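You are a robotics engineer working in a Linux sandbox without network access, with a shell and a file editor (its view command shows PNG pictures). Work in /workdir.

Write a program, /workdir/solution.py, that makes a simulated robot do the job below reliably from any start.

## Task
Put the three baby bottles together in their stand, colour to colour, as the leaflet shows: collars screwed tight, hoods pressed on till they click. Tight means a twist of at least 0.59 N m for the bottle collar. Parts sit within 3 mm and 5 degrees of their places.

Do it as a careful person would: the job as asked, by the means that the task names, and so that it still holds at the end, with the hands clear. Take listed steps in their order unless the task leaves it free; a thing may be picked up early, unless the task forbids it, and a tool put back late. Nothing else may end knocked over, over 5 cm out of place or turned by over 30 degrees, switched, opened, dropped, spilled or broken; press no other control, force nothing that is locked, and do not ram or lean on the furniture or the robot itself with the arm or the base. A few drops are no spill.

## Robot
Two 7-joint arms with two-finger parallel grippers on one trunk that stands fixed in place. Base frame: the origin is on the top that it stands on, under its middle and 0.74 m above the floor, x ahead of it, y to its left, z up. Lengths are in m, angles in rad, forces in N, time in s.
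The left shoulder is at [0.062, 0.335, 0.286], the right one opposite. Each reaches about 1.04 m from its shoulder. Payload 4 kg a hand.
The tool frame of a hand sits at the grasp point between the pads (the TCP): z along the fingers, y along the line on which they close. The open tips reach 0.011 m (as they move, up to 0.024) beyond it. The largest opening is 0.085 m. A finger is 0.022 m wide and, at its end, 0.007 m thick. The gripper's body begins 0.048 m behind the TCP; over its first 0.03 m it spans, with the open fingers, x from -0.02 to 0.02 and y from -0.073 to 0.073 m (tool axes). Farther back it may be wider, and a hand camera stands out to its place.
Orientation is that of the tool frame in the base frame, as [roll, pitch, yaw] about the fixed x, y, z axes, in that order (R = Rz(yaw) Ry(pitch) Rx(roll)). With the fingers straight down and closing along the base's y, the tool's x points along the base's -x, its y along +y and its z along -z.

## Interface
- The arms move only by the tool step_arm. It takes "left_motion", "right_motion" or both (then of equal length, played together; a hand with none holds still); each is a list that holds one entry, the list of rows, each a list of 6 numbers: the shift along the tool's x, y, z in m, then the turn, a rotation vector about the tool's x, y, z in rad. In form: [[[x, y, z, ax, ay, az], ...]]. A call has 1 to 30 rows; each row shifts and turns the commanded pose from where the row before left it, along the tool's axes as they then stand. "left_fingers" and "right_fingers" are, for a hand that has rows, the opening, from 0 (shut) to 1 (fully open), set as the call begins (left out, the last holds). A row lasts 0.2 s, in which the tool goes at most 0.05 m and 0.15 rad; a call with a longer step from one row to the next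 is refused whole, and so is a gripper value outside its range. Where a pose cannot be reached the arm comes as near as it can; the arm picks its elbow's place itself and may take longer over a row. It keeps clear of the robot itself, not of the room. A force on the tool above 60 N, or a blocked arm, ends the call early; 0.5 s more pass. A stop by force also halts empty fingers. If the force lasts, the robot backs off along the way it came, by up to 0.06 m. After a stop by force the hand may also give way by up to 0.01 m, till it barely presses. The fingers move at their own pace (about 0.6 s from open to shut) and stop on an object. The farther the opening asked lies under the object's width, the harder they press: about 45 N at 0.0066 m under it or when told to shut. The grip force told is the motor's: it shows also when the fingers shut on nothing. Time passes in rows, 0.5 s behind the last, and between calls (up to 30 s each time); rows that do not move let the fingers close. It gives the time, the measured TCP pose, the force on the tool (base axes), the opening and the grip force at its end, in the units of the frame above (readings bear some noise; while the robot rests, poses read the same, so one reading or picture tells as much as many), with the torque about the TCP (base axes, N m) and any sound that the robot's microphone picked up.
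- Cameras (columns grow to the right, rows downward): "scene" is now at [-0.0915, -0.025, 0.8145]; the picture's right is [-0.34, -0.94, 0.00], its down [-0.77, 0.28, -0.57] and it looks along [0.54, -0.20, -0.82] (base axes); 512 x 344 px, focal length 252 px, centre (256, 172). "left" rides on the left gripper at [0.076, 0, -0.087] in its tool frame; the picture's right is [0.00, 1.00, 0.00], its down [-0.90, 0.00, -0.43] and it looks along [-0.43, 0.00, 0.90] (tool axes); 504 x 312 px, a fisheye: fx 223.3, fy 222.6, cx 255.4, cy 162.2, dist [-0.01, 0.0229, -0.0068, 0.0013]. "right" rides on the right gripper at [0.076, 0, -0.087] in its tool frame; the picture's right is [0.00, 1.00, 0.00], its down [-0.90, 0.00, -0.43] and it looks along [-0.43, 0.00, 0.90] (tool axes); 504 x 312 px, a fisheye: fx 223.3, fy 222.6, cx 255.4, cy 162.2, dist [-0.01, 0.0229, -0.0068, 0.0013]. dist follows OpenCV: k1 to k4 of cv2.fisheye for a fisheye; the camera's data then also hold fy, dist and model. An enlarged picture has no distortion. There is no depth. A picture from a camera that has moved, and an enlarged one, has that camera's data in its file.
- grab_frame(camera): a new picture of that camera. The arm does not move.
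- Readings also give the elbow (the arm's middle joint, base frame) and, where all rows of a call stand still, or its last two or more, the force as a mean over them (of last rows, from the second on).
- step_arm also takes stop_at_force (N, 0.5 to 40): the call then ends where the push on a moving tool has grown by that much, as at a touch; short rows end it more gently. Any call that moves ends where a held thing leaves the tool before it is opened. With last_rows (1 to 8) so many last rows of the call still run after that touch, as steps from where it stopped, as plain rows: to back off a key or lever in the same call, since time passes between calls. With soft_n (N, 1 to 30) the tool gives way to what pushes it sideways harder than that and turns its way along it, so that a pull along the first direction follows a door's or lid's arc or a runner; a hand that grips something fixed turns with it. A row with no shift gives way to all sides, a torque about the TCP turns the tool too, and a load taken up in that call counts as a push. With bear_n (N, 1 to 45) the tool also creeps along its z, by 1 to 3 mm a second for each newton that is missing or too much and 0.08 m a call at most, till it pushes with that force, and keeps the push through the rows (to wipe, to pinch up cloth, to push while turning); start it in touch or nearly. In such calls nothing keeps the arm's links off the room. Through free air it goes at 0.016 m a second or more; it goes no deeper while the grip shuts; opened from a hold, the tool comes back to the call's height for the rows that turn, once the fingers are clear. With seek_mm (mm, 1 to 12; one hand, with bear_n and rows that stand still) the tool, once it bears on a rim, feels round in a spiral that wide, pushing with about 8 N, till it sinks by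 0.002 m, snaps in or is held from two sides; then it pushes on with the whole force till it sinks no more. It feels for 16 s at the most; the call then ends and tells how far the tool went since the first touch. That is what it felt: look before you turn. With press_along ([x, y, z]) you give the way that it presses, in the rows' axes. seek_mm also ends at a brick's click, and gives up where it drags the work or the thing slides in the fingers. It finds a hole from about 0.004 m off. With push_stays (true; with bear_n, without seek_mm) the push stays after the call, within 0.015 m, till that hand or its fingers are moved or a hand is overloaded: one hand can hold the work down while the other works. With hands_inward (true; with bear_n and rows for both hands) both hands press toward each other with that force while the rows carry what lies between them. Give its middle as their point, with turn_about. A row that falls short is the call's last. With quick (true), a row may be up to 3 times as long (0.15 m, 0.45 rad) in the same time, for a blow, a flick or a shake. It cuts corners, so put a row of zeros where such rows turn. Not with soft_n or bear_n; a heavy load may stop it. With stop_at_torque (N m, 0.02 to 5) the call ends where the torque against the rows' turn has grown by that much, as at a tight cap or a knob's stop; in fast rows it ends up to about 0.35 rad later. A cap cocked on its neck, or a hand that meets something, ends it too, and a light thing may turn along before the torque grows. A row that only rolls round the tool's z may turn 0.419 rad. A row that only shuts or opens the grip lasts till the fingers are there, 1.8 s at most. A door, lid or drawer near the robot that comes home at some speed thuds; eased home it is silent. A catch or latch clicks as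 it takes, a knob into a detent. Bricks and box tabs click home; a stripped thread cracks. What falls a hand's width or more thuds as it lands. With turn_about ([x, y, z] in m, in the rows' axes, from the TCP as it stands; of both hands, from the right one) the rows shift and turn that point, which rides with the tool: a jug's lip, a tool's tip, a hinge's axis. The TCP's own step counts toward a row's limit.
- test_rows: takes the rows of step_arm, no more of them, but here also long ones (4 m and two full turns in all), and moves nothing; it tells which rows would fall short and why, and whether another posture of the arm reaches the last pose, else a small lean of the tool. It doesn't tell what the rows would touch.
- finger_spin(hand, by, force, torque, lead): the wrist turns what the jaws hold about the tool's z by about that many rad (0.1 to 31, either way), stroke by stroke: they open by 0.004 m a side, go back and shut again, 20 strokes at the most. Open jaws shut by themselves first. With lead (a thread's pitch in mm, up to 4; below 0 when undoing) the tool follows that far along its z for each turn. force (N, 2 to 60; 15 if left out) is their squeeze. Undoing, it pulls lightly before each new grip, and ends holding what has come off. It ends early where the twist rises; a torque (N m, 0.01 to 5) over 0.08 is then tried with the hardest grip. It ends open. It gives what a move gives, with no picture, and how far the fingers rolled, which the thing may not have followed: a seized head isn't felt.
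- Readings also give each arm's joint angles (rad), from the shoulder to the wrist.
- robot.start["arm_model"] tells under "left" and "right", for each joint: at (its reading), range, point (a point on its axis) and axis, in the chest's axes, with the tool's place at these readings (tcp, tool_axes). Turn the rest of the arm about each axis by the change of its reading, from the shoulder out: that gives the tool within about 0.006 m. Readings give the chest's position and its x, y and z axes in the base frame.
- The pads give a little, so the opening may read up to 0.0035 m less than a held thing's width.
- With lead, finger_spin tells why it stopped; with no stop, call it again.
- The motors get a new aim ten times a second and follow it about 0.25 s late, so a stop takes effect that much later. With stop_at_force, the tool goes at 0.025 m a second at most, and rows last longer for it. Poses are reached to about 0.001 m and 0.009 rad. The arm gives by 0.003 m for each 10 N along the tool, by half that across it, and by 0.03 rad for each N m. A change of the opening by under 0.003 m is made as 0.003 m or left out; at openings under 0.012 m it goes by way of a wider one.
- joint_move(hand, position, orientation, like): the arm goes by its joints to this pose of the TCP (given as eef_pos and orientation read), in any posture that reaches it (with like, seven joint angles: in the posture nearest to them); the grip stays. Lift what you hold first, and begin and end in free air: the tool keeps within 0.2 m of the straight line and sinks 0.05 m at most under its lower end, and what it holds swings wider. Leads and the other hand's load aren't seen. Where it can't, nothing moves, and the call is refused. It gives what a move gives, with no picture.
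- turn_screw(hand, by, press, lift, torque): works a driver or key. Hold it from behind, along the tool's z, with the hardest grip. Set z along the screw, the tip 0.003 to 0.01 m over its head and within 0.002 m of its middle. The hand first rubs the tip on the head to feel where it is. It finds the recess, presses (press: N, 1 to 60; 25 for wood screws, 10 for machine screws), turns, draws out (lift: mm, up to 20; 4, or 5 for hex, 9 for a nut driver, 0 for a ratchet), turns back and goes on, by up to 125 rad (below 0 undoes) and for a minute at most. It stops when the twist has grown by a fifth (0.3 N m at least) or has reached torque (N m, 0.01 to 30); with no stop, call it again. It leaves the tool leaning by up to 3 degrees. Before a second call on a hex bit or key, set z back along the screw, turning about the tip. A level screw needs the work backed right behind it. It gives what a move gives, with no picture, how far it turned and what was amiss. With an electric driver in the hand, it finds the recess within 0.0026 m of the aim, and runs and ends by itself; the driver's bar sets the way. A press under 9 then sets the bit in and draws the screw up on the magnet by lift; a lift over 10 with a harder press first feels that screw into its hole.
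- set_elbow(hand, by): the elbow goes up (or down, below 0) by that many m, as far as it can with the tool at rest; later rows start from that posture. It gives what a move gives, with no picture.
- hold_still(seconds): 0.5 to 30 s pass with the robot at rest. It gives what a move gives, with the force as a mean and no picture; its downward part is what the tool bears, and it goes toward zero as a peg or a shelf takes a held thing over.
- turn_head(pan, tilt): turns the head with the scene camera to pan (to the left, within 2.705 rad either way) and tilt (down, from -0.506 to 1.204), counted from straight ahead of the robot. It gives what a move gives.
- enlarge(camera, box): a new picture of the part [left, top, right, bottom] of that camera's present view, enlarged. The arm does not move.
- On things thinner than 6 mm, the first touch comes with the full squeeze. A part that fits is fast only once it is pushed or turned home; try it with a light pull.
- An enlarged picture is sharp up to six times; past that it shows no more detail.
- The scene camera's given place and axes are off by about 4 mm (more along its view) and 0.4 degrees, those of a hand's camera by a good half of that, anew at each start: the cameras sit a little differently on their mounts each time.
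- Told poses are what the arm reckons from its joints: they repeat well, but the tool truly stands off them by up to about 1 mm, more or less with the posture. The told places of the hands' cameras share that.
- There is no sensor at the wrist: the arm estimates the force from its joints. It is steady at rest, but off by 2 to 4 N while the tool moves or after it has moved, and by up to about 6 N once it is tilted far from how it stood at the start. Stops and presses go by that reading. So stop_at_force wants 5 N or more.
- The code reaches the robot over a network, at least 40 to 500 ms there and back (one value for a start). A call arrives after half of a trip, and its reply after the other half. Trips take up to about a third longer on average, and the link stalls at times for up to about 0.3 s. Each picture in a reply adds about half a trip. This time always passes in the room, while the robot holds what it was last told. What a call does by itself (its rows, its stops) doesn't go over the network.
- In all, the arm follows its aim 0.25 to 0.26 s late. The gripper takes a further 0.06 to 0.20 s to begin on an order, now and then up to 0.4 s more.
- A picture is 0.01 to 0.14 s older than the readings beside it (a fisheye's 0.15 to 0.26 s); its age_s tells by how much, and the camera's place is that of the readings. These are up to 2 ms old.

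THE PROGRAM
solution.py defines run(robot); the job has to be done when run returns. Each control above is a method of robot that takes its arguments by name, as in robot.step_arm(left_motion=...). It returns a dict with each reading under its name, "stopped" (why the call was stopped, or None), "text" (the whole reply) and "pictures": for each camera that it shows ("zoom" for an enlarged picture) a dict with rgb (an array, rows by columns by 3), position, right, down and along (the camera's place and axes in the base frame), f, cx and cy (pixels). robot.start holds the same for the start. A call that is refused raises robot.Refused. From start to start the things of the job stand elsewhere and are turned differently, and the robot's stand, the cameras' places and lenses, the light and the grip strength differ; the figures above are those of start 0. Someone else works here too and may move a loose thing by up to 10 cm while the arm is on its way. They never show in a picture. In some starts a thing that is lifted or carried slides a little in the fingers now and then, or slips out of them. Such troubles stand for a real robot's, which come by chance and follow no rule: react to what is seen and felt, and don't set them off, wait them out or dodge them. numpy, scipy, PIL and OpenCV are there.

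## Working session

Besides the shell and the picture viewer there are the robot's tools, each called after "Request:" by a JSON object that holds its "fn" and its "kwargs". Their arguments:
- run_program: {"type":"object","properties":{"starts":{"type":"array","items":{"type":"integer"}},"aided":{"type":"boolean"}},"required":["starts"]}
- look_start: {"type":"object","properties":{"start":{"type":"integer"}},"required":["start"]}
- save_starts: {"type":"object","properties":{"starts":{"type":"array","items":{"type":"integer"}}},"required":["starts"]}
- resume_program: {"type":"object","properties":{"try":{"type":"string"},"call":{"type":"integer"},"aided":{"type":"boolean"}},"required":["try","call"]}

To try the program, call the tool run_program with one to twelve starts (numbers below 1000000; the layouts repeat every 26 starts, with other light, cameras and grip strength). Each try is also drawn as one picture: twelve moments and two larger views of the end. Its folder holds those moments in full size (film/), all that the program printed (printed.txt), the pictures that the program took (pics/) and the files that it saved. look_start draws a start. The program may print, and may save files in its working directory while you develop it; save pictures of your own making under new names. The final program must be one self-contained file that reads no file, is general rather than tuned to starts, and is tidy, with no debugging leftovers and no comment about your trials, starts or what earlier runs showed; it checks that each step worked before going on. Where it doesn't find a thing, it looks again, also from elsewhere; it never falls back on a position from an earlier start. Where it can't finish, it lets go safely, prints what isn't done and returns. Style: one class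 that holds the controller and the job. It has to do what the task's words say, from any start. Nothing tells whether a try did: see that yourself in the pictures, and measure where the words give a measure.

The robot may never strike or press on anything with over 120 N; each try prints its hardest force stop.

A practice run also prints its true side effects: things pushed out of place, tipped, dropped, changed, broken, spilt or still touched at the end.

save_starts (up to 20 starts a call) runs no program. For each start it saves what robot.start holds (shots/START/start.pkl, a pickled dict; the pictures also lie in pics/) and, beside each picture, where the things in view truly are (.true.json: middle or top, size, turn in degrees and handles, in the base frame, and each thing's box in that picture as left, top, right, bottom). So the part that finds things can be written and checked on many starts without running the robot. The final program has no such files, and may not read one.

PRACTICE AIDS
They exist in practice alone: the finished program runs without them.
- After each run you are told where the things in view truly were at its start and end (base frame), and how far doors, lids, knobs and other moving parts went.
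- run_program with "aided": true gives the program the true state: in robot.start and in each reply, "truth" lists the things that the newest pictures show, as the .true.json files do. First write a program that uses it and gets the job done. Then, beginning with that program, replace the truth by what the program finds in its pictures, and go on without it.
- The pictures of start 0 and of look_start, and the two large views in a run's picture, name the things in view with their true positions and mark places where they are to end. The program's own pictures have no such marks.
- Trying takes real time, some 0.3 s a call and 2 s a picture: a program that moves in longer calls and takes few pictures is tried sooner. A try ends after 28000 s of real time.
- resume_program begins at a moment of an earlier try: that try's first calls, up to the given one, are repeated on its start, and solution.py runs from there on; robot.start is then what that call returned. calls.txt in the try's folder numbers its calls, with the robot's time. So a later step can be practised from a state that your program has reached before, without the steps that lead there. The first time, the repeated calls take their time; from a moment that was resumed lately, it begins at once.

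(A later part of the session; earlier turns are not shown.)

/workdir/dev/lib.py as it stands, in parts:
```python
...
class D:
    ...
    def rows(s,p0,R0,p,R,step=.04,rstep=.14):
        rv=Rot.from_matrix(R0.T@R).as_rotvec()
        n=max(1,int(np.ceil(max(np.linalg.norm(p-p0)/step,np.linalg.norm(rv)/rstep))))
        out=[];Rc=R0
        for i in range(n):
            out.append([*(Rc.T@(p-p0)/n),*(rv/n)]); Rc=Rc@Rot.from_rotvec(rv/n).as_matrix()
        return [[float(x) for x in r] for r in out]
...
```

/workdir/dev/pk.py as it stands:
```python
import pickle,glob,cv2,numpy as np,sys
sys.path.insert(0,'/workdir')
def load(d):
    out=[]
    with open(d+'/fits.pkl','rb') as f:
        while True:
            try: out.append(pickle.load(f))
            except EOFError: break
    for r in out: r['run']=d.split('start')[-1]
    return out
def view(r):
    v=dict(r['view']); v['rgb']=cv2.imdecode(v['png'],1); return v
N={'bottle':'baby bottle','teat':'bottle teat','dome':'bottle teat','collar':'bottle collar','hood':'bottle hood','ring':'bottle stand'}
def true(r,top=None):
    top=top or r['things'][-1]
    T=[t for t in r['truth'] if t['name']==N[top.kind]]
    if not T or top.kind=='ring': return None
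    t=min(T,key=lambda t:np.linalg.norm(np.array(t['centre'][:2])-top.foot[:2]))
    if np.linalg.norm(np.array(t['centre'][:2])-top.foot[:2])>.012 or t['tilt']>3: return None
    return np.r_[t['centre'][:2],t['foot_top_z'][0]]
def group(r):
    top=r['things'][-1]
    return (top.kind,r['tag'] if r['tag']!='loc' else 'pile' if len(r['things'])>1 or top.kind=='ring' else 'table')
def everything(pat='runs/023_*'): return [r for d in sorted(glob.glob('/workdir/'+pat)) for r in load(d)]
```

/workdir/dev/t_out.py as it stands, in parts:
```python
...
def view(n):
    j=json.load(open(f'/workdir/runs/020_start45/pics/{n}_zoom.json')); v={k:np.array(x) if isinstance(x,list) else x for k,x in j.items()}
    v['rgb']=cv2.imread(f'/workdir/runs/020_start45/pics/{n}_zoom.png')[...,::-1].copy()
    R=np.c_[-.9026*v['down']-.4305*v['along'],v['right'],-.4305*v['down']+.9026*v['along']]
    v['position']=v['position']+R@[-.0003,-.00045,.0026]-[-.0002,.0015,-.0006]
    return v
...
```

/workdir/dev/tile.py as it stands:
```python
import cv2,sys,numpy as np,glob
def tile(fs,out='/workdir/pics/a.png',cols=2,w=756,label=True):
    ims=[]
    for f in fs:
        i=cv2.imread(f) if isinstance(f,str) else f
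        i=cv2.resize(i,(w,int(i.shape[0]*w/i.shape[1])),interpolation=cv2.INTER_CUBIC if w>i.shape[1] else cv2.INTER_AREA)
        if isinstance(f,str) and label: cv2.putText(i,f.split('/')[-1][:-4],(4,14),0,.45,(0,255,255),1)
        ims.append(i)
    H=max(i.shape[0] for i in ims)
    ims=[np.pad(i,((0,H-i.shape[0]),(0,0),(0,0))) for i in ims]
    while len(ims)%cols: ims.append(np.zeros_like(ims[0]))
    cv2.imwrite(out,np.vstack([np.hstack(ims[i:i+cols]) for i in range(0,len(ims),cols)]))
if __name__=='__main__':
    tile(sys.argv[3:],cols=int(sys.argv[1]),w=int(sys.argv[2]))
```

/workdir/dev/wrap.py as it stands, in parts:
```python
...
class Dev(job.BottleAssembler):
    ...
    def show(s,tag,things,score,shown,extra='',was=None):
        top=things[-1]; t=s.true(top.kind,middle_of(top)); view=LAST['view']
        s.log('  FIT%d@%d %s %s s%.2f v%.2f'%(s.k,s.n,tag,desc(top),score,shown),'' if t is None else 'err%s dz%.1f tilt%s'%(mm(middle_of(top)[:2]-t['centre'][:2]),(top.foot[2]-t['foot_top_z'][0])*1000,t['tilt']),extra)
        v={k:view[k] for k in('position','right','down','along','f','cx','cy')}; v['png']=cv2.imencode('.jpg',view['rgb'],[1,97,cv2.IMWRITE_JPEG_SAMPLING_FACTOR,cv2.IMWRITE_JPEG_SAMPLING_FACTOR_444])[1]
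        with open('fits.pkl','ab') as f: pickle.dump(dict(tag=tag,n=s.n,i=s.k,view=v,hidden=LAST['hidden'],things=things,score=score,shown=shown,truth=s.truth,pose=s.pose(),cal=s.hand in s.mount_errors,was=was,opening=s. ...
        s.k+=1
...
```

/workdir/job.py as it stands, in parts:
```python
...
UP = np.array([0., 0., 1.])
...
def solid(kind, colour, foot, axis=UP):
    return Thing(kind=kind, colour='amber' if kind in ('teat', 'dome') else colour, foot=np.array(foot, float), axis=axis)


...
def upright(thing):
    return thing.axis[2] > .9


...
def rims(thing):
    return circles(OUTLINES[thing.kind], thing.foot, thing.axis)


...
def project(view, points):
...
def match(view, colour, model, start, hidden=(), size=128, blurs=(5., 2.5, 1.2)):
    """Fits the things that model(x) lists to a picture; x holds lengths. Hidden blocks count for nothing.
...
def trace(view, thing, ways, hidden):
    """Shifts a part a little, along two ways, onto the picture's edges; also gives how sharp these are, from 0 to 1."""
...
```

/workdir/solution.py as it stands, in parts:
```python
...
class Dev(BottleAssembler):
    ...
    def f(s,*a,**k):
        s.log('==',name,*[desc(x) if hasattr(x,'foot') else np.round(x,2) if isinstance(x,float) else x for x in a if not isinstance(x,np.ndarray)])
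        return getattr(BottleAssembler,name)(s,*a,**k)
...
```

Request:
{"fn": "run_program", "kwargs": {"starts": [201,202,203,204], "aided": true}}

```text
start 201: the program ran to its end; ended at 1792 s after 1174 calls; force stops 0; side effects: none; picture: runs/030_start201/film.png
truly, at the start (base frame, m): bottle stand middle [0.396, -0.364, 0.017], turned -46.0 degrees; baby bottle middle [0.638, -0.427, 0.055], turned -91.0 degrees; bottle teat middle [0.236, -0.417, 0.021], turned -22.0 degrees; baby bottle middle [0.54, -0.359, 0.055], turned 96.0 degrees; bottle teat middle [0.346, -0.496, 0.021], turned 80.0 degrees; baby bottle middle [0.41, -0.685, 0.055], turned 25.0 degrees; bottle teat middle [0.541, -0.59, 0.021], turned -160.0 degrees; bottle collar middle [0.391, -0.554, 0.009], turned -138.0 degrees; bottle hood middle [0.132, -0.112, 0.022], turned 166.0 degrees; bottle collar middle [0.209, -0.07, 0.009], turned 18.0 degrees; bottle hood middle [0.216, -0.182, 0.022], turned -23.0 degrees; bottle collar middle [0.375, -0.226, 0.009], turned 142.0 degrees; bottle hood middle [0.085, -0.211, 0.022], turned -133.0 degrees; bottle leaflet middle [0.664, -0.239, 0.133], turned -44.0 degrees
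truly, at the end (base frame, m): bottle stand middle [0.391, -0.36, 0.017], turned -46.0 degrees; baby bottle middle [0.334, -0.302, 0.061], turned -111.0 degrees; bottle teat middle [0.392, -0.36, 0.129], turned 5.0 degrees; baby bottle middle [0.392, -0.36, 0.061], turned 90.0 degrees; bottle teat middle [0.449, -0.42, 0.129], turned 179.0 degrees; baby bottle middle [0.449, -0.419, 0.061], turned 37.0 degrees; bottle teat middle [0.334, -0.302, 0.129], turned -158.0 degrees; bottle collar middle [0.334, -0.302, 0.111], turned 75.0 degrees; bottle hood middle [0.334, -0.302, 0.136], turned 32.0 degrees; bottle collar middle [0.392, -0.36, 0.111], turned 93.0 degrees; bottle hood middle [0.392, -0.36, 0.136], turned 123.0 degrees; bottle collar middle [0.449, -0.419, 0.111], turned -148.0 degrees; bottle hood middle [0.462, -0.426, 0.136], turned 136.0 degrees
Beginning the step anew: injected slip.
Beginning the step anew: the teat is not in the pink place.
Beginning the step anew: injected slip.
Beginning the step anew: the collar is not in the pink place.
Beginning the step anew: no arm can get there.
Beginning the step anew: no arm can get there.
Beginning the step anew: injected slip.
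Beginning the step anew: the hood is not in the pink place.
Beginning the step anew: a move was stopped: stopped in row 3 (right hand): the held thing left the tool; the commanded pose is now the measured one.
Beginning the step anew: the hood is not in the green place.
Beginning the step anew: the green hood is not where it had been seen.
Beginning the step anew: the green hood is not where it had been seen.
Beginning the step anew: the green hood is not where it had been seen.
Beginning the step anew: no arm can get there.
Beginning the step anew: the green hood is not where it had been seen.
Beginning the step anew: no arm can get there.
Beginning the step anew: the green hood is not where it had been seen.
Beginning the step anew: the green hood is not where it had been seen.
Not done: the green bottle has no hood.
real 1659s ['injected slip@87', 'the teat is not in the pink place@105', 'injected slip@206', 'the collar is not in the pink place@224', 'no arm can get there@245', 'no arm can get there@266', '++', '-++', '+-+', 'injected slip@624', 'the hood is not in the pink place@642', 'a move was stopped: stopped in row 3 (ri@773', 'hood slid -5', 'the hood is not in the green place@990', 'the green hood is not where it had been @1008', 'the green hood is not where it had been @1026', 'the green hood is not where it had been @1044', 'no arm can get there@1065', 'the green hood is not where it had been @1088', 'no arm can get there@1124', 'the green hood is not where it had been @1147', 'the green hood is not where it had been @1170']

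start 202: the program ran to its end; ended at 434 s after 310 calls; force stops 0; side effects: none; picture: runs/030_start202/film.png
truly, at the start (base frame, m): bottle stand middle [0.555, 0.436, 0.017], turned -132.0 degrees; baby bottle middle [0.668, 0.262, 0.055], turned 30.0 degrees; bottle teat middle [0.55, 0.08, 0.021], turned 149.0 degrees; baby bottle middle [0.62, 0.349, 0.055], turned -131.0 degrees; baby bottle middle [0.72, 0.567, 0.055], turned -85.0 degrees; bottle teat middle [0.544, 0.274, 0.021], turned -57.0 degrees; bottle collar middle [0.471, 0.239, 0.009], turned 142.0 degrees; bottle hood middle [0.237, 0.357, 0.022], turned 177.0 degrees; bottle collar middle [0.343, 0.059, 0.009], turned 18.0 degrees; bottle hood middle [0.393, 0.14, 0.022], turned 58.0 degrees; bottle collar middle [0.359, 0.223, 0.009], turned 65.0 degrees; bottle hood middle [0.613, 0.142, 0.022], turned -26.0 degrees; bottle leaflet middle [0.392, 0.598, 0.133], turned 59.0 degrees
truly, at the end (base frame, m): bottle stand middle [0.555, 0.436, 0.017], turned -132.0 degrees; baby bottle middle [0.616, 0.516, 0.089], turned 52.0 degrees; bottle teat middle [0.55, 0.08, 0.021], turned 149.0 degrees; baby bottle middle [0.555, 0.435, 0.061], turned -82.0 degrees; bottle teat middle [0.756, 0.39, 0.021], turned -113.0 degrees; baby bottle middle [0.72, 0.567, 0.055], turned -85.0 degrees; bottle teat middle [0.544, 0.274, 0.021], turned -57.0 degrees; bottle collar middle [0.471, 0.239, 0.009], turned 142.0 degrees; bottle hood middle [0.237, 0.357, 0.022], turned 177.0 degrees; bottle collar middle [0.343, 0.059, 0.009], turned 18.0 degrees; bottle hood middle [0.393, 0.14, 0.022], turned 58.0 degrees; bottle collar middle [0.359, 0.223, 0.009], turned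 65.0 degrees; bottle hood middle [0.613, 0.142, 0.022], turned -26.0 degrees
Beginning the step anew: injected slip.
Beginning the step anew: the bottle is not in the pink place.
Beginning the step anew: the pink bottle is not where it had been seen.
Beginning the step anew: the pink bottle is not where it had been seen.
Beginning the step anew: the pink bottle is not where it had been seen.
Beginning the step anew: the pink bottle is not where it had been seen.
Beginning the step anew: the pink bottle is not where it had been seen.
Beginning the step anew: the pink bottle is not where it had been seen.
Beginning the step anew: the pink bottle is not where it had been seen.
Beginning the step anew: the pink bottle is not where it had been seen.
Beginning the step anew: the pink bottle is not where it had been seen.
Not done: the pink bottle is not in the stand; the green bottle is not in the stand; the pink bottle has no teat; the blue bottle has no teat; the green bottle has no teat; the pink bottle has no collar; the blue bottle has no collar; the green bottle has no collar; the pink bottle has no hood; the blue bottle has no hood; the green bottle has no hood.
real 341s ['injected slip@40', 'the bottle is not in the pink place@63', 'the pink bottle is not where it had been@107', 'the pink bottle is not where it had been@130', 'the pink bottle is not where it had been@153', 'the pink bottle is not where it had been@176', 'the pink bottle is not where it had been@199', 'the pink bottle is not where it had been@222', 'the pink bottle is not where it had been@245', 'the pink bottle is not where it had been@278', 'the pink bottle is not where it had been@306']

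start 203: the program ran to its end; ended at 1150 s after 806 calls; force stops 0; side effects: none; picture: runs/030_start203/film.png
truly, at the start (base frame, m): bottle stand middle [0.215, -0.04, 0.017], turned -90.0 degrees; baby bottle middle [0.165, -0.236, 0.055], turned -156.0 degrees; bottle teat middle [0.303, -0.067, 0.021], turned 91.0 degrees; baby bottle middle [0.375, -0.283, 0.055], turned -69.0 degrees; bottle teat middle [0.156, -0.325, 0.021], turned 97.0 degrees; baby bottle middle [0.329, -0.147, 0.055], turned -91.0 degrees; bottle teat middle [0.123, -0.118, 0.021], turned 157.0 degrees; bottle collar middle [0.036, 0.103, 0.009], turned 138.0 degrees; bottle hood middle [0.309, 0.174, 0.022], turned -45.0 degrees; bottle collar middle [0.366, 0.298, 0.009], turned -105.0 degrees; bottle hood middle [0.322, 0.061, 0.022], turned 51.0 degrees; bottle collar middle [0.111, 0.019, 0.009], turned 91.0 degrees; bottle hood middle [0.213, 0.19, 0.022], turned -157.0 degrees; bottle leaflet middle [0.509, 0.022, 0.133], turned -90.0 degrees
truly, at the end (base frame, m): bottle stand middle [0.215, -0.043, 0.017], turned -90.0 degrees; baby bottle middle [0.214, 0.04, 0.061], turned 127.0 degrees; bottle teat middle [0.235, -0.088, 0.047], turned -67.0 degrees; baby bottle middle [0.215, -0.043, 0.061], turned -12.0 degrees; bottle teat middle [0.215, -0.125, 0.129], turned 28.0 degrees; baby bottle middle [0.215, -0.125, 0.061], turned -80.0 degrees; bottle teat middle [0.214, 0.04, 0.129], turned -136.0 degrees; bottle collar middle [0.214, 0.04, 0.111], turned -115.0 degrees; bottle hood middle [0.309, 0.174, 0.022], turned -45.0 degrees; bottle collar middle [0.244, -0.084, 0.054], turned 111.0 degrees; bottle hood middle [0.322, 0.061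, 0.022], turned 51.0 degrees; bottle collar middle [0.215, -0.125, 0.111], turned -127.0 degrees; bottle hood middle [0.213, 0.19, 0.022], turned -157.0 degrees
Beginning the step anew: the blue place in the stand looks wrong.
Beginning the step anew: the teat has slipped out.
Beginning the step anew: the collar has slipped out.
Beginning the step anew: the collar is not in the blue place.
Beginning the step anew: no arm can get there.
Beginning the step anew: no arm can get there.
Beginning the step anew: the collar is not in the blue place.
Beginning the step anew: no arm can get there.
Beginning the step anew: there is no clear way for the arm.
Beginning the step anew: the blue collar is not where it had been seen.
Beginning the step anew: the blue collar is not where it had been seen.
Beginning the step anew: there is no clear way for the arm.
Beginning the step anew: the blue collar is not where it had been seen.
Beginning the step anew: there is no clear way for the arm.
Beginning the step anew: the collar is not in the blue place.
Not done: the blue bottle has no collar; the pink bottle has no hood; the blue bottle has no hood; the green bottle has no hood.
real 939s ['the blue place in the stand looks wrong@39', 'the teat has slipped out@138', 'the collar has slipped out@208', 'the collar is not in the blue place@226', 'no arm can get there@241', 'no arm can get there@306', '++', '-++', 'the collar is not in the blue place@545', 'no arm can get there@566', 'there is no clear way for the arm@591', 'the blue collar is not where it had been@617', 'the blue collar is not where it had been@643', 'there is no clear way for the arm@683', 'the blue collar is not where it had been@714', 'there is no clear way for the arm@749', 'the collar is not in the blue place@802']

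start 204: the program ran to its end; ended at 1192 s after 624 calls; force stops 0; side effects: none; picture: runs/030_start204/film.png
truly, at the start (base frame, m): bottle stand middle [0.571, -0.113, 0.017], turned 2.0 degrees; baby bottle middle [0.874, -0.088, 0.055], turned 38.0 degrees; bottle teat middle [0.307, -0.133, 0.021], turned 154.0 degrees; baby bottle middle [0.763, -0.334, 0.055], turned 97.0 degrees; bottle teat middle [0.665, -0.28, 0.021], turned -55.0 degrees; baby bottle middle [0.748, -0.106, 0.055], turned 124.0 degrees; bottle teat middle [0.578, -0.247, 0.021], turned 102.0 degrees; bottle collar middle [0.369, -0.23, 0.009], turned -114.0 degrees; bottle hood middle [0.175, -0.174, 0.022], turned -69.0 degrees; bottle collar middle [0.222, -0.061, 0.009], turned 97.0 degrees; bottle hood middle [0.488, -0.323, 0.022], turned -8.0 degrees; bottle collar middle [0.553, -0.021, 0.009], turned 54.0 degrees; bottle hood middle [0.25, 0.055, 0.022], turned 78.0 degrees; bottle leaflet middle [0.564, 0.152, 0.133], turned -7.0 degrees
truly, at the end (base frame, m): bottle stand middle [0.573, -0.112, 0.017], turned 2.0 degrees; baby bottle middle [0.491, -0.116, 0.061], turned -16.0 degrees; bottle teat middle [0.491, -0.116, 0.129], turned 125.0 degrees; baby bottle middle [0.573, -0.112, 0.061], turned 91.0 degrees; bottle teat middle [0.655, -0.11, 0.129], turned -76.0 degrees; baby bottle middle [0.655, -0.109, 0.061], turned 87.0 degrees; bottle teat middle [0.573, -0.112, 0.129], turned 91.0 degrees; bottle collar middle [0.491, -0.116, 0.111], turned 45.0 degrees; bottle hood middle [0.491, -0.116, 0.136], turned -32.0 degrees; bottle collar middle [0.573, -0.112, 0.111], turned -110.0 degrees; bottle hood middle [0.573, -0.112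, 0.136], turned 108.0 degrees; bottle collar middle [0.655, -0.109, 0.111], turned 150.0 degrees; bottle hood middle [0.655, -0.109, 0.136], turned 21.0 degrees
Beginning the step anew: the teat has slipped out.
Beginning the step anew: the collar has slipped out.
Beginning the step anew: the collar is not in the pink place.
Beginning the step anew: the hood has slipped out.
Beginning the step anew: the hood is not in the blue place.
Beginning the step anew: the hood has slipped out.
Beginning the step anew: the hood is not in the blue place.
All three bottles are put together.
real 1044s ['the teat has slipped out@87', 'the collar has slipped out@169', 'the collar is not in the pink place@187', '+-+', '++', '++', 'the hood has slipped out@448', 'the hood is not in the blue place@466', 'the hood has slipped out@493', 'the hood is not in the blue place@511']
```

```bash
cd /workdir; cd runs/030_start201; grep -v "^  #" log.txt | awk '/INJECT/{f=1} f' | grep -n "INJECT\|set_aside\|recover\|lean\|review" | cut -c1-210 | grep -v "^[0-9]*:     " | head -80
```

```text
1:== INJECT ('slip', 'teat', 0.015, 0.0)
2:== recover RuntimeError('injected slip')
7:== review pink 0.11 0.0
10:== recover RuntimeError('the teat is not in the pink place')
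15:== set_aside a teat(532 -298) lean112 h57 a teat(338 -305)
16:== confirm a teat(532 -298) lean112 h57 -2.14 0.09
17:  FIT19@123 loc a teat(536 -293) lean112 h58 s0.97 v1.00 err(-0.3 0.4) dz32.8 tilt113 e0.58
19:== set_aside a teat(586 -513) lean112 h105 a teat(338 -305)
20:== confirm a teat(586 -513) lean112 h105 -1.3 0.96
21:  FIT20@133 loc a teat(585 -512) lean112 h104 s0.95 v1.00 err(-1.0 0.9) dz33.8 tilt113 e0.37
30:== review green -0.64 0.0
40:== review pink 0.11 0.0
50:== review blue -0.09 -0.17
59:== INJECT ('slip', 'collar', 0.022, 1.0)
60:== recover RuntimeError('injected slip')
65:== review pink 0.11 0.0
68:== recover RuntimeError('the collar is not in the pink place')
74:== set_aside p collar(369 -262) lean90 h177 p collar(338 -305)
75:== recover RuntimeError('no arm can get there')
81:== set_aside p collar(369 -262) lean90 h177 p collar(338 -305)
82:== recover RuntimeError('no arm can get there')
95:== review blue -0.93 0.0
116:== review green -0.22 -0.17
135:  FIT52@508 loc p collar(384 -228) lean180 h0 s0.94 v1.00 err(0.1 -0.1) dz16.5 tilt180 e0.93
136:== set_aside p collar(384 -228) lean180 h0 p collar(338 -305)
137:== confirm p collar(384 -228) lean180 h0 1.44 -0.7
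138:  FIT53@510 loc p collar(384 -229) lean180 h0 s0.90 v1.00 err(-0.1 -1.1) dz16.5 tilt180 e0.94
140:== set_aside p collar(538 -593) lean90 h27 p collar(338 -305)
141:== confirm p collar(538 -593) lean90 h27 0.49 -0.61
142:  FIT54@520 loc p collar(539 -599) lean90 h27 s0.96 v1.00 err(-1.2 -0.8) dz25.5 tilt90 e0.73
151:== review pink -0.03 0.0
175:== INJECT ('slip', 'hood', 0.025, 2.0)
176:== recover RuntimeError('injected slip')
181:== review pink 0.12 0.0
184:== recover RuntimeError('the hood is not in the pink place')
190:  FIT65@660 loc p hood(234 -39) lean180 h0 s0.97 v1.00 err(0.0 -0.7) dz44.0 tilt180 e0.54
191:== set_aside p hood(234 -39) lean180 h0 p hood(332 -302)
192:== confirm p hood(234 -39) lean180 h0 0.62 -0.7
193:  FIT66@662 loc p hood(235 -38) lean180 h0 s0.99 v1.00 err(0.7 0.0) dz44.0 tilt180 e0.52
195:== set_aside p hood(525 -560) lean90 h38 p hood(332 -302)
196:== confirm p hood(525 -560) lean90 h38 0.67 -0.61
197:  FIT67@673 loc p hood(523 -560) lean90 h38 s0.99 v1.00 err(-0.0 -0.0) dz31.0 tilt90 e0.48
206:== review pink 0.96 0.0
209:== set_aside p hood(339 -304) p hood(333 -303)
218:== review pink 0.26 0.0
221:== set_aside p hood(339 -307) p hood(333 -303)
230:== review pink 0.82 0.0
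241:== recover RuntimeError('a move was stopped: stopped in row 3 (right hand): the held thing left the tool; the commanded pose is now the measured one')
246:== set_aside b hood(208 -228) lean90 h36 b hood(387 -360)
247:== confirm b hood(208 -228) lean90 h36 0.64 -0.61
248:  FIT86@791 loc b hood(206 -222) lean90 h-145 s0.98 v1.00 err(-0.2 -0.2) dz30.0 tilt90 e0.61
249:== set_aside b hood(206 -222) lean90 h-145 b hood(387 -360)
259:== confirm b hood(206 -222) lean90 h-145 0.59 0.0
260:  FIT93@808 loc b hood(206 -222) lean90 h-146 s0.93 v1.00 err(-0.4 -0.0) dz30.0 tilt90 e0.49
262:== set_aside b hood(208 -79) lean90 h52 b hood(387 -360)
263:== confirm b hood(208 -79) lean90 h52 -2.22 0.87
264:  FIT94@819 loc b hood(207 -81) lean90 h53 s0.94 v1.00 err(-0.3 0.1) dz31.0 tilt90 e0.39
274:== review blue -0.08 0.0
277:== set_aside b hood(392 -368) b hood(390 -361)
286:== review blue -0.08 0.0
289:== set_aside b hood(392 -368) b hood(390 -361)
298:== review blue -0.08 0.0
301:== set_aside b hood(393 -367) b hood(390 -361)
310:== review blue -0.08 0.0
313:== set_aside b hood(393 -367) b hood(390 -361)
322:== review blue -0.08 0.0
335:== review green -0.21 -0.52
338:== recover RuntimeError('the hood is not in the green place')
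343:== set_aside g hood(562 -495) lean90 h69 g hood(447 -419)
344:== confirm g hood(562 -495) lean90 h69 1.22 -0.61
346:== recover RuntimeError('the green hood is not where it had been seen')
351:== set_aside g hood(562 -495) lean90 h69 g hood(447 -419)
352:== confirm g hood(562 -495) lean90 h69 1.21 -0.61
354:== recover RuntimeError('the green hood is not where it had been seen')
359:== set_aside g hood(562 -495) lean90 h69 g hood(447 -419)
360:== confirm g hood(562 -495) lean90 h69 1.21 -0.7
362:== recover RuntimeError('the green hood is not where it had been seen')
368:== set_aside g hood(476 -429) lean90 h15 g hood(447 -419)
369:== recover RuntimeError('no arm can get there')
375:== set_aside g hood(472 -486) lean90 h52 g hood(447 -419)
```

```bash
cd /workdir; cat > dev/fitpics.py <<'E'
"""fitpics.py run cols width i…: recorded close-ups with the fitted outline"""
from pk import *
from job import project,rims
from tile import tile
R=load('/workdir/runs/'+sys.argv[1]); ims=[]
for i in sys.argv[4:]:
    r=R[int(i)]; v=view(r); im=v['rgb'][...,::-1].copy()
    for ring in rims(r['things'][-1]): cv2.polylines(im,[np.round(project(v,ring)).astype(np.int32)],True,(0,0,255),1)
    cv2.putText(im,'%s s%.2f'%(i,r['score']),(5,25),0,.8,(0,255,255),2); ims.append(im)
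tile(ims,cols=int(sys.argv[2]),w=int(sys.argv[3]))
E
grep -v "^  #" runs/030_start202/log.txt | awk '/INJECT/{f=1} f' | cut -c1-200 | grep -v "^     \|go_ready\|== survey\|== search" | head -14; echo; grep -v "^  #" runs/030_start203/log.txt | awk '/INJECT/{f=1} f' | cut -c1-200 | grep -v "^     \|go_ready\|== survey\|== search" | grep -A12 "INJECT" | head -60
```

```text
== INJECT ('slip', 'bottle', 0.02, 1.0)
== recover RuntimeError('injected slip')
== look_from left 0.09 0.33 0.05
== review pink 0.29 0.0
  FIT8@63 loc p bottle(593 513) s0.56 v1.00 err(-22.6 -2.6) dz-28.0 tilt0 e0.33
  TRUE stand(555 436) y-132 t0 z0.0; bottle(616 516) y52 t0 z0.034;
== recover RuntimeError('the bottle is not in the pink place')
== look_from left 0.29 0.33 0.05
== confirm b bottle(621 347) -0.12 0.0
  FIT9@86 loc b bottle(620 349) s0.87 v1.00 err(0.0 -0.0) dz0.0 tilt0 e0.71
== put bottle blue 0.75 0.00
  FIT10@92 loc b ring(555 436) s0.94 v1.00 err(0.5 -0.3) dz34.0 tilt0 e1.00
  TRUE stand(555 436) y-132 t0 z0.0;
== review blue 0.75 0.0

== INJECT ('stand', 'bottle', array([0.05, 0.04, 0.  ]))
  FIT7@39 loc b ring(248 8) s0.07 v1.00 err(32.9 -34.1) dz34.0 tilt0 e1.00
  TRUE stand(215 -40) y-90 t0 z0.0;
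== recover RuntimeError('the blue place in the stand looks wrong')
== set_down
== confirm b bottle(374 -278) 0.18 0.0
  FIT8@62 loc b bottle(375 -282) s0.91 v1.00 err(0.3 0.3) dz0.0 tilt0 e0.70
== put bottle blue 1.09 0.00
  FIT9@68 loc b ring(215 -40) s0.94 v1.00 err(-0.3 0.1) dz34.0 tilt0 e1.00
  TRUE stand(215 -40) y-90 t0 z0.0;
== review blue 1.09 0.0
  FIT10@78 loc b bottle(215 -41) s0.81 v1.00 err(0.3 -0.9) dz0.0 tilt0 e0.71
  TRUE stand(215 -40) y-90 t0 z0.0; bottle(215 -40) y-17 t0 z0.006;
--
== INJECT ('off', 'teat', 0.005)
  FIT25@133 loc p bottle(214 42) s0.90 v1.00 err(-0.0 0.1) dz0.0 tilt0 e0.67
  TRUE stand(215 -40) y-90 t0 z0.0; bottle(214 42) y150 t0 z0.006;
  FIT26@134 slid a teat(170 -4) s0.95 v0.75 err(0.2 0.4) dz0.4 tilt0 d(0.1 0.1 -0.2)
== recover RuntimeError('the teat has slipped out')
== review pink -1.08 0.0
  FIT27@156 loc a teat(214 43) s0.99 v1.00 err(0.2 -0.1) dz0.0 tilt0 e0.78
  TRUE stand(215 -40) y-90 t0 z0.0; bottle(214 42) y150 t0 z0.006; teat(214 43) y-115 t0 z0.109;
== confirm a teat(300 -64) 0.37 0.0
  FIT28@158 loc a teat(302 -67) s0.99 v1.00 err(-0.7 0.2) dz0.0 tilt0 e0.79
  FIT29@163 took a teat(303 -67) s0.97 v0.76 err(-0.5 0.0) dz0.0 tilt0 d(0.0 0.2 -0.0)
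== put teat blue -1.18 0.00
  FIT30@166 loc b bottle(215 -41) s0.76 v1.00 err(0.0 -0.8) dz0.0 tilt0 e0.67
--
== INJECT ('off', 'collar', 0.005)
  FIT40@201 loc a teat(215 -41) s0.98 v1.00 err(0.2 -0.1) dz0.0 tilt0 e0.86
  TRUE stand(215 -40) y-90 t0 z0.0; teat(215 -41) y1 t0 z0.109; bottle(215 -41) y-17 t0 z0.006; collar(205 -22) y-174 t0 z0.18;
  FIT41@202 slid b collar(206 -22) s0.94 v0.92 err(0.5 -0.2) dz0.0 tilt0 d(-0.0 -0.0 0.2)
== recover RuntimeError('the collar has slipped out')
== review blue -1.18 0.0
  FIT42@226 loc b collar(224 -63) s0.36 v1.00 err(-18.9 20.6) dz77.0 tilt137 e0.42
  TRUE stand(215 -40) y-90 t0 z0.0; bottle(215 -40) y-12 t0 z0.006;
== recover RuntimeError('the collar is not in the blue place')
== set_aside b collar(255 -85) lean90 h-175 b collar(215 -41)
== recover RuntimeError('no arm can get there')
== look_from left -0.32 0.33 0.05
== look_from left -1.32 0.45 0.5
```

```bash
cd /workdir/runs/030_start201; awk '/FIT67@/{f=1} f' log.txt | cut -c1-190 | sed -n '9,62p'
```

```text
  #680 sr1 fing=56 p(512.2 -564.5 30.9) y0.39 t0.96 F(2 1 -0) T(-0.14 0.09 -0.15) w56.3 g0
  #681 sr4  p(512.1 -564.5 108.8) y0.38 t0.96 F(2 1 -2) T(-0.04 0.09 -0.14) w56.3 g0
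== confirm p hood(525 -560) -0.31 0.0
  #682 sr12 fing=62 p(524.4 -560.1 107.8) y-0.30 t0.00 F(1 2 -0) T(-0.25 0.23 -0.05) w62.5 g0
  FIT68@683 loc p hood(525 -559) s0.97 v1.00 err(0.1 0.7) dz0.0 tilt0 e0.52
  #684 sr3 fing=62 p(524.8 -559.2 77.8) y-0.31 t-0.00 F(0 1 -0) T(-0.18 0.07 -0.01) w62.5 g0
  #685 sr3 forc=12 p(525.5 -559.8 38.1) y-0.31 t-0.00 F(1 0 0) T(-0.28 0.08 0.11) w62.5 g0
  #686 sr2 fing=40 p(525.5 -559.8 38.6) y-0.31 t-0.00 F(1 0 0) T(-0.29 0.09 0.11) w43.6 g22
  FIT69@687 took p hood(524 -560) s0.94 v0.85 err(-0.8 -1.5) dz-0.0 tilt0 d(-0.8 -0.9 -0.0)
  #688 sr4  p(525.6 -560.0 98.4) y-0.31 t0.00 F(1 -0 -1) T(-0.02 0.17 0.08) w43.6 g22
== put hood pink 0.96 0.00
  #689 sr13  p(319.7 -317.6 248.3) y0.96 t0.00 F(1 0 -1) T(-0.11 0.08 0.06) w43.6 g22
  FIT70@690 loc p collar(333 -302) s0.90 v1.00 err(-0.4 -0.5) dz0.0 tilt0 e0.69
  TRUE stand(391 -361) y-45 t0 z0.0; bottle(333 -302) y-111 t0 z0.006; teat(333 -302) y-157 t0 z0.109; collar(333 -302) y75 t0 z0.103; hood(320 -318) y-25 t0 z0.21;
  FIT71@691 slid p hood(318 -317) s0.95 v0.86 err(-1.3 0.6) dz-0.6 tilt0 d(-2.3 1.6 -0.3)
  #692 sr7  p(334.4 -302.3 201.5) y0.96 t0.00 F(0 0 -1) T(-0.18 0.15 -0.04) w43.6 g21
  #693 sr4 forc=12 p(334.8 -302.7 168.3) y0.95 t-0.00 F(0 1 -1) T(-0.22 0.25 -0.03) w47.5 g43
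  #694 sr3 forc=7 p(333.9 -302.7 157.8) y0.95 t-0.00 F(0 0 0) T(-0.18 0.25 -0.06) w47.5 g42 stopped in row 3 (right hand): the force on the tool changed by as much as was asked; the 
  #695 sr10 bear=26 p(335.5 -302.7 156.7) y0.96 t0.00 F(-4 0 26) T(-0.05 0.66 0.04) w48.0 g42
  #696 sr4 bear=5 p(335.1 -302.8 156.9) y0.95 t0.00 F(0 1 5) T(-0.09 0.17 -0.07) w48.0 g43
  #697 sr1 fing=60 p(335.2 -302.8 156.9) y0.95 t0.00 F(0 -0 -0) T(-0.16 0.13 -0.05) w60.7 g0
  #698 sr4  p(334.9 -302.4 229.9) y0.95 t-0.01 F(0 0 -2) T(-0.11 0.07 0.03) w60.7 g0
== review pink 0.96 0.0
  #699 sr3  p(334.8 -302.5 229.8) y0.96 t0.00 F(1 1 -2) T(-0.32 0.13 0.05) w60.7 g0
  FIT72@700 loc p hood(339 -304) s0.71 v1.00 err(1.7 -0.4) dz5.0 tilt8 e0.43
  TRUE stand(391 -361) y-45 t0 z0.0; bottle(333 -302) y-111 t0 z0.006; teat(333 -302) y-158 t0 z0.109; collar(333 -302) y75 t0 z0.103; hood(337 -304) y-25 t8 z0.114;
== set_aside p hood(339 -304) p hood(333 -303)
  #701 sr6 fing=74 p(338.7 -304.1 208.9) y0.53 t-0.00 F(-0 1 -1) T(-0.36 0.08 0.09) w74.8 g0
  #702 sr4 forc=12 p(338.9 -304.6 157.3) y0.53 t-0.00 F(1 1 -1) T(-0.32 0.16 -0.01) w74.8 g0
  #703 sr2 fing=40 p(339.1 -304.6 157.6) y0.53 t0.00 F(0 0 -1) T(-0.29 0.00 -0.03) w46.9 g42
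  #704 sr4  p(338.6 -304.6 217.6) y0.52 t0.00 F(1 -0 -1) T(-0.03 0.27 0.00) w46.9 g42
== set_down
  #705 sr15  p(414.1 -688.0 88.5) y-0.92 t0.00 F(0 0 -1) T(-0.23 0.02 0.06) w46.9 g42
  #706 sr7 forc=7 p(414.1 -687.9 37.4) y-0.92 t0.00 F(0 1 2) T(-0.32 0.13 -0.10) w46.9 g42
  #707 sr1 fing=58.9 p(414.2 -687.9 36.2) y-0.92 t0.00 F(1 -0 0) T(-0.14 0.19 -0.06) w58.7 g0
  #708 sr4  p(414.4 -688.0 116.8) y-0.92 t0.01 F(0 0 -1) T(-0.21 0.06 0.03) w58.7 g0
== confirm p hood(414 -688) -1.06 0.0
  #709 sr4 fing=62 p(414.2 -688.2 107.5) y-1.06 t-0.01 F(1 1 -1) T(-0.23 0.23 -0.08) w62.0 g0
  FIT73@710 loc p hood(414 -687) s0.97 v1.00 err(-0.4 1.1) dz0.0 tilt0 e0.52
  #711 sr3 fing=62 p(414.0 -686.7 78.3) y-1.07 t0.00 F(0 0 -1) T(-0.12 0.19 0.04) w62.0 g0
  #712 sr3 forc=12 p(413.1 -687.3 37.8) y-1.06 t-0.00 F(1 0 -1) T(-0.22 0.08 0.05) w62.0 g0
  #713 sr2 fing=40 p(413.3 -687.1 38.4) y-1.06 t-0.00 F(1 0 -0) T(-0.21 0.05 0.06) w44.0 g21
  FIT74@714 took p hood(412 -688) s0.93 v0.86 err(-1.8 0.5) dz-0.0 tilt0 d(-1.1 -0.5 -0.0)
  #715 sr4  p(413.2 -687.2 98.2) y-1.06 t-0.00 F(1 1 -1) T(-0.29 0.06 0.13) w44.0 g22
== put hood pink 0.26 0.00
  #716 sr14  p(312.1 -307.2 247.0) y0.26 t0.01 F(1 0 -1) T(-0.01 0.05 0.03) w44.0 g22
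  FIT75@717 loc p collar(333 -302) s0.90 v1.00 err(0.2 0.3) dz0.0 tilt0 e0.73
  TRUE stand(391 -361) y-45 t0 z0.0; bottle(333 -302) y-112 t0 z0.006; teat(334 -301) y-158 t0 z0.109; collar(333 -302) y74 t0 z0.103; hood(313 -308) y-34 t1 z0.208;
  FIT76@718 slid p hood(312 -305) s0.96 v0.86 err(-1.5 2.9) dz0.2 tilt1 d(-0.9 3.3 -0.4)
  #719 sr7  p(333.7 -303.8 201.2) y0.26 t-0.00 F(0 0 -0) T(-0.19 0.01 0.05) w44.0 g22
  #720 sr4 forc=12 p(333.4 -303.3 168.2) y0.26 t-0.00 F(1 -1 1) T(-0.01 0.11 0.05) w48.0 g43
  #721 sr3  p(333.8 -304.3 168.3) y0.26 t0.00 F(1 -0 -0) T(-0.11 0.12 0.05) w48.0 g43
  #722 sr3 forc=7 p(334.1 -303.7 157.7) y0.26 t-0.00 F(0 -0 0) T(-0.15 0.02 0.09) w48.0 g43 stopped in row 3 (right hand): the force on the tool changed by as much as was asked; the 
  #723 sr10 bear=26 p(335.4 -303.5 157.0) y0.26 t0.00 F(-5 -1 26) T(-0.02 0.16 0.15) w48.0 g43
```

```bash
cd /workdir; cat > dev/t_hood.py <<'E'
from pk import *
import job as J
np.set_printoptions(precision=1,suppress=True,floatmode='fixed',sign=' ')
kind=sys.argv[1]; rows=[]
for d in sorted(sum([glob.glob('/workdir/runs/'+p) for p in sys.argv[2:]],[])):
    R=load(d)
    for i,r in enumerate(R):
        if r['tag']=='slid' and r['things'][-1].kind==kind and r.get('was') is not None:
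            p,a=r['pose']; t=true(r); loc=R[i-1]; tl=true(loc)
            if t is None or tl is None: continue
            arm=(loc['things'][-1].foot-tl)*[1,1,0]; tt=(t+arm-p)@a*1000; est=(r['things'][-1].foot-p)@a*1000; was=(r['was'].foot-p)@a*1000
            nxt=R[i+1] if i+1<len(R) else None; T=nxt and [x for x in nxt['truth'] if x['name']==N[kind] and np.linalg.norm(np.array(x['centre'][:2])-tl[:2])<.02]
            rows.append((*tt[:2],*was[:2],*est[:2]))
            if len(sys.argv)<9 and kind=='hood': print(r['run'],r['i'],r['things'][-1].colour[0],'t%.2f'%np.arctan2(a[2,0],-a[2,2]),'true',tt[:2],'took',was[:2],'slid',est[:2],'w%.1f'%(r['opening']*1000),T and (T[0]['tilt'],T[0]['foot_top_z'][0]))
A=np.array(rows); rms=lambda x:np.sqrt((x**2).mean(0))
print(kind,len(A),'true y rms',rms(A[:,1]),'took err',rms(A[:,2:4]-A[:,:2]),'slid err',rms(A[:,4:]-A[:,:2]),'mean',(A[:,4:]-A[:,:2]).mean(0))
E
cd dev; python t_hood.py hood '025_*' '030_*' '024_*'; for k in teat collar; do python t_hood.py $k '025_*' '030_*' '024_*'; done
```

```text
47 57 p t0.01 true [-1.2  0.2] took [-1.1 -1.3] slid [-1.1 -1.1] w44.3 (0, 0.114)
47 62 g t-0.01 true [-0.3 -0.4] took [-0.1 -1.8] slid [-0.1 -2.3] w44.3 (10, 0.112)
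47 67 g t0.00 true [-0.2 -0.3] took [ 0.1 -1.4] slid [ 0.1  1.7] w44.3 (0, 0.115)
47 73 b t0.00 true [-0.4 -0.6] took [-0.8 -1.0] slid [-0.8  1.5] w43.5 (0, 0.114)
68 57 p t-0.00 true [ 0.6 -0.8] took [-0.4  0.9] slid [-0.4  1.3] w43.5 (0, 0.115)
68 63 b t0.14 true [-3.0  0.6] took [-3.6  0.9] slid [-3.8  1.0] w43.5 (0, 0.115)
68 69 g t-0.52 true [ 12.3   0.1] took [12.3 -1.0] slid [12.1 -0.1] w44.0 (0, 0.114)
201 71 p t0.00 true [-1.4 -0.5] took [-0.9  1.1] slid [-0.9 -1.8] w43.6 (8, 0.114)
201 76 p t0.01 true [ 0.8  0.6] took [-0.1  1.2] slid [-0.1 -2.2] w44.0 (10, 0.114)
201 81 p t0.00 true [-0.3  0.9] took [-0.4  1.2] slid [-0.4  1.4] w44.0 (0, 0.115)
201 98 b t-0.00 true [-0.6  0.0] took [-0.2 -1.8] slid [-0.2 -2.1] w44.0 (10, 0.114)
201 103 b t-0.01 true [-1.6  0.6] took [-0.2 -1.8] slid [-0.2 -1.8] w43.6 (9, 0.112)
201 108 b t-0.00 true [-0.3 -0.1] took [-0.2 -2.0] slid [-0.2 -2.1] w42.9 (8, 0.113)
201 113 b t-0.01 true [-0.3  0.6] took [ 0.2 -1.6] slid [ 0.2 -2.0] w43.1 (8, 0.113)
201 118 b t0.00 true [-1.2  0.9] took [-0.5 -1.9] slid [-0.5 -1.8] w42.9 (0, 0.115)
201 124 g t-0.53 true [13.6 -0.3] took [ 8.9 -0.8] slid [11.4 -0.8] w42.9 (26, 0.104)
204 68 b t0.00 true [-0.4  0.2] took [ 0.5  1.9] slid [ 0.5 -2.1] w44.4 (0, 0.115)
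204 74 g t-0.00 true [ 1.2 -0.1] took [ 1.4  1.8] slid [ 1.4 -1.6] w43.5 (0, 0.114)
204 85 p t0.00 true [-0.9  0.1] took [-0.0  1.3] slid [-0.0 -2.1] w44.4 (0, 0.115)
hood 19 true y rms 0.5016004672394948 took err [ 1.3  1.5] slid err [ 0.8  1.9] mean [ 0.0 -1.0]
teat 16 true y rms 0.4979285777986869 took err [ 1.0  0.6] slid err [ 0.9  0.6] mean [-0.4  0.3]
collar 16 true y rms 0.4519235845758975 took err [ 0.8  0.4] slid err [ 0.8  0.5] mean [ 0.3  0.0]
```

```bash
cd /workdir; cat > dev/t_gauge.py <<'E'
from pk import *
from job import *
np.set_printoptions(precision=1,suppress=True,floatmode='fixed',sign=' ')
def fit1(r,was,way,use_trace,ynuis):
    v=view(r); p,a=r['pose']; ways=np.array([a[:,1],way])
    if ynuis: f=match(v,was.colour,lambda x:[solid(was.kind,was.colour,was.foot+x@ways,was.axis)],[0,0],r['hidden']); d=f.x[1]
    else: f=match(v,was.colour,lambda x:[solid(was.kind,was.colour,was.foot+x[0]*way,was.axis)],[0],r['hidden']); d=f.x[0]
    if use_trace:
        st=solid(was.kind,was.colour,was.foot+d*way*(r['tag']=='slid'),was.axis); t,sh=trace(v,st,ways*[[0],[1]],r['hidden']); d=(t.foot-was.foot)@way
    return d
for kind in sys.argv[1:]:
  rows=[]
  for d in sorted(sum([glob.glob('/workdir/runs/'+p) for p in('023_*','024_*','025_*','030_*')],[])):
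    R=load(d)
    for i,r in enumerate(R):
        if r['tag']=='slid' and r['things'][-1].kind==kind and R[i-2]['tag']=='took' and r.get('was') is not None:
            p,a=r['pose']; t=true(r); loc=R[i-1]; tl=true(loc); k=R[i-2]
            if t is None or tl is None or not upright(k['was']): continue
            arm=(loc['things'][-1].foot-tl)*[1,1,0]; p0,a0=k['pose']; w=k['was']
            foot=p+a@((w.foot-p0)@a0); fw=np.cross(a[:,1],UP); truex=(t+arm-foot)@fw; truez=(t-foot)[2]; way=np.cross(a0[:,1],UP)
            est=[fit1(k,w,way,*o) for o in((0,1),(0,0),(1,0))]
            w2=solid(kind,w.colour,foot); z=[fit1(r,w2,UP,*o) for o in((0,1),(0,0),(1,0))]
            rows.append(np.array([truex,*(np.array(est)-truex),truez,*(np.array(z)-truez)])*1000)
            if kind=='hood' and (abs(rows[-1][:4]).max()>2 or abs(rows[-1][5:]).max()>2): print(r['run'],r['i'],w.colour[0],'t%.2f'%np.arctan2(a[2,0],-a[2,2]),rows[-1])
  A=np.array(rows); print(kind,len(A),'\n mean',A.mean(0),'\n std ',A.std(0),'\n max ',abs(A).max(0))
E
cd dev; export OMP_NUM_THREADS=1 OPENBLAS_NUM_THREADS=1; python t_gauge.py hood > /tmp/o1 2>&1 & python t_gauge.py teat collar > /tmp/o2 2>&1; wait; echo "cols: x true-vs-nogauge | err match2d, match1d, trace1d | z true | errs"; cat /tmp/o1 /tmp/o2
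```

```text
cols: x true-vs-nogauge | err match2d, match1d, trace1d | z true | errs
55 72 p t-0.00 [-2.6  0.7  0.7  0.7 -0.5 -1.9 -1.9 -2.4]
55 77 g t0.01 [-0.0 -1.7 -1.6 -2.5  0.5 -2.8 -2.8 -2.5]
62 71 p t0.28 [-2.1  1.7  1.7  1.2  1.1 -3.2 -3.2 -3.4]
68 69 g t-0.52 [ 0.8 -0.4 -0.4  5.0 -0.4 -0.3 -0.3  1.0]
201 124 g t-0.53 [ 0.0 -0.3 -0.3  5.4  0.5 -1.7 -1.7 -0.3]
204 68 b t0.00 [ 0.8 -1.0 -1.0 -2.5 -0.4 -0.6 -0.6 -0.7]
204 74 g t-0.00 [-0.5  0.1  0.1 -0.6  0.2 -2.6 -2.5 -2.6]
hood 40 
 mean [-0.1 -0.2 -0.2  0.1  0.0 -0.9 -0.9 -0.7] 
 std  [ 0.8  0.7  0.7  1.4  0.5  0.8  0.8  0.9] 
 max  [ 2.6  1.7  1.7  5.4  2.0  3.2  3.2  3.4]
teat 37 
 mean [-0.4  0.4  0.4 -0.7 -0.2 -0.1 -0.1 -1.4] 
 std  [ 0.9  0.9  0.9  1.1  0.9  1.0  1.0  1.7] 
 max  [ 2.8  2.8  2.8  3.2  3.3  3.1  3.1  3.8]
collar 36 
 mean [ 0.5 -0.6 -0.5 -0.4 -0.1 -0.2 -0.2  0.1] 
 std  [ 0.5  0.5  0.5  0.5  0.4  1.1  1.1  1.4] 
 max  [ 1.5  2.2  1.9  1.4  1.3  5.6  5.8  7.5]
```

```bash
cd /workdir/runs; for d in 030_*; do grep -v "^  #" $d/log.txt | grep -A1 "^== review" | grep FIT | awk '{s=substr($6,2)+0; if (s<0.76) print}' | cut -c1-100 | sed "s/^/${d:9}/"; done; cd ..; python dev/fitpics.py 030_start201 4 320 72 125 126 130 18 36 64 86
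```

```text
201  FIT18@105 loc a teat(338 -305) s0.00 v1.00 err(102.0 111.6) dz109.0 tilt0 e0.65
201  FIT39@224 loc p collar(371 -269) s0.32 v0.86 err(7.4 -17.1) dz97.0 tilt149 e0.42
201  FIT64@642 loc p hood(355 -300) s0.48 v1.00 err(145.3 -121.0) dz119.0 tilt0 e0.54
201  FIT72@700 loc p hood(339 -304) s0.71 v1.00 err(1.7 -0.4) dz5.0 tilt8 e0.43
201  FIT77@728 loc p hood(339 -307) s0.73 v1.00 err(0.9 -1.4) dz5.0 tilt10 e0.48
201  FIT125@990 loc g hood(453 -426) s0.67 v1.00 err(-9.3 -0.2) dz15.0 tilt26 e0.32
202  FIT8@63 loc p bottle(593 513) s0.56 v1.00 err(-22.6 -2.6) dz-28.0 tilt0 e0.33
203  FIT42@226 loc b collar(224 -63) s0.36 v1.00 err(-18.9 20.6) dz77.0 tilt137 e0.42
203  FIT47@394 loc g collar(213 -122) s0.74 v1.00 err(-0.8 -0.1) dz0.0 tilt0 e0.78
203  FIT55@545 loc b collar(240 -52) s0.26 v1.00 err(-3.6 31.8) dz77.0 tilt137 e0.46
203  FIT59@802 loc b collar(213 -66) s0.36 v0.95 err(-30.7 17.9) dz77.0 tilt137 e0.40
204  FIT36@187 loc p collar(510 -104) s0.35 v1.00 err(-42.8 -83.2) dz109.0 tilt0 e0.39
204  FIT60@466 loc b hood(593 -102) s0.48 v0.97 err(105.3 220.6) dz119.0 tilt0 e0.55
204  FIT64@511 loc b hood(594 -102) s0.48 v0.96 err(105.6 220.6) dz119.0 tilt0 e0.56
```

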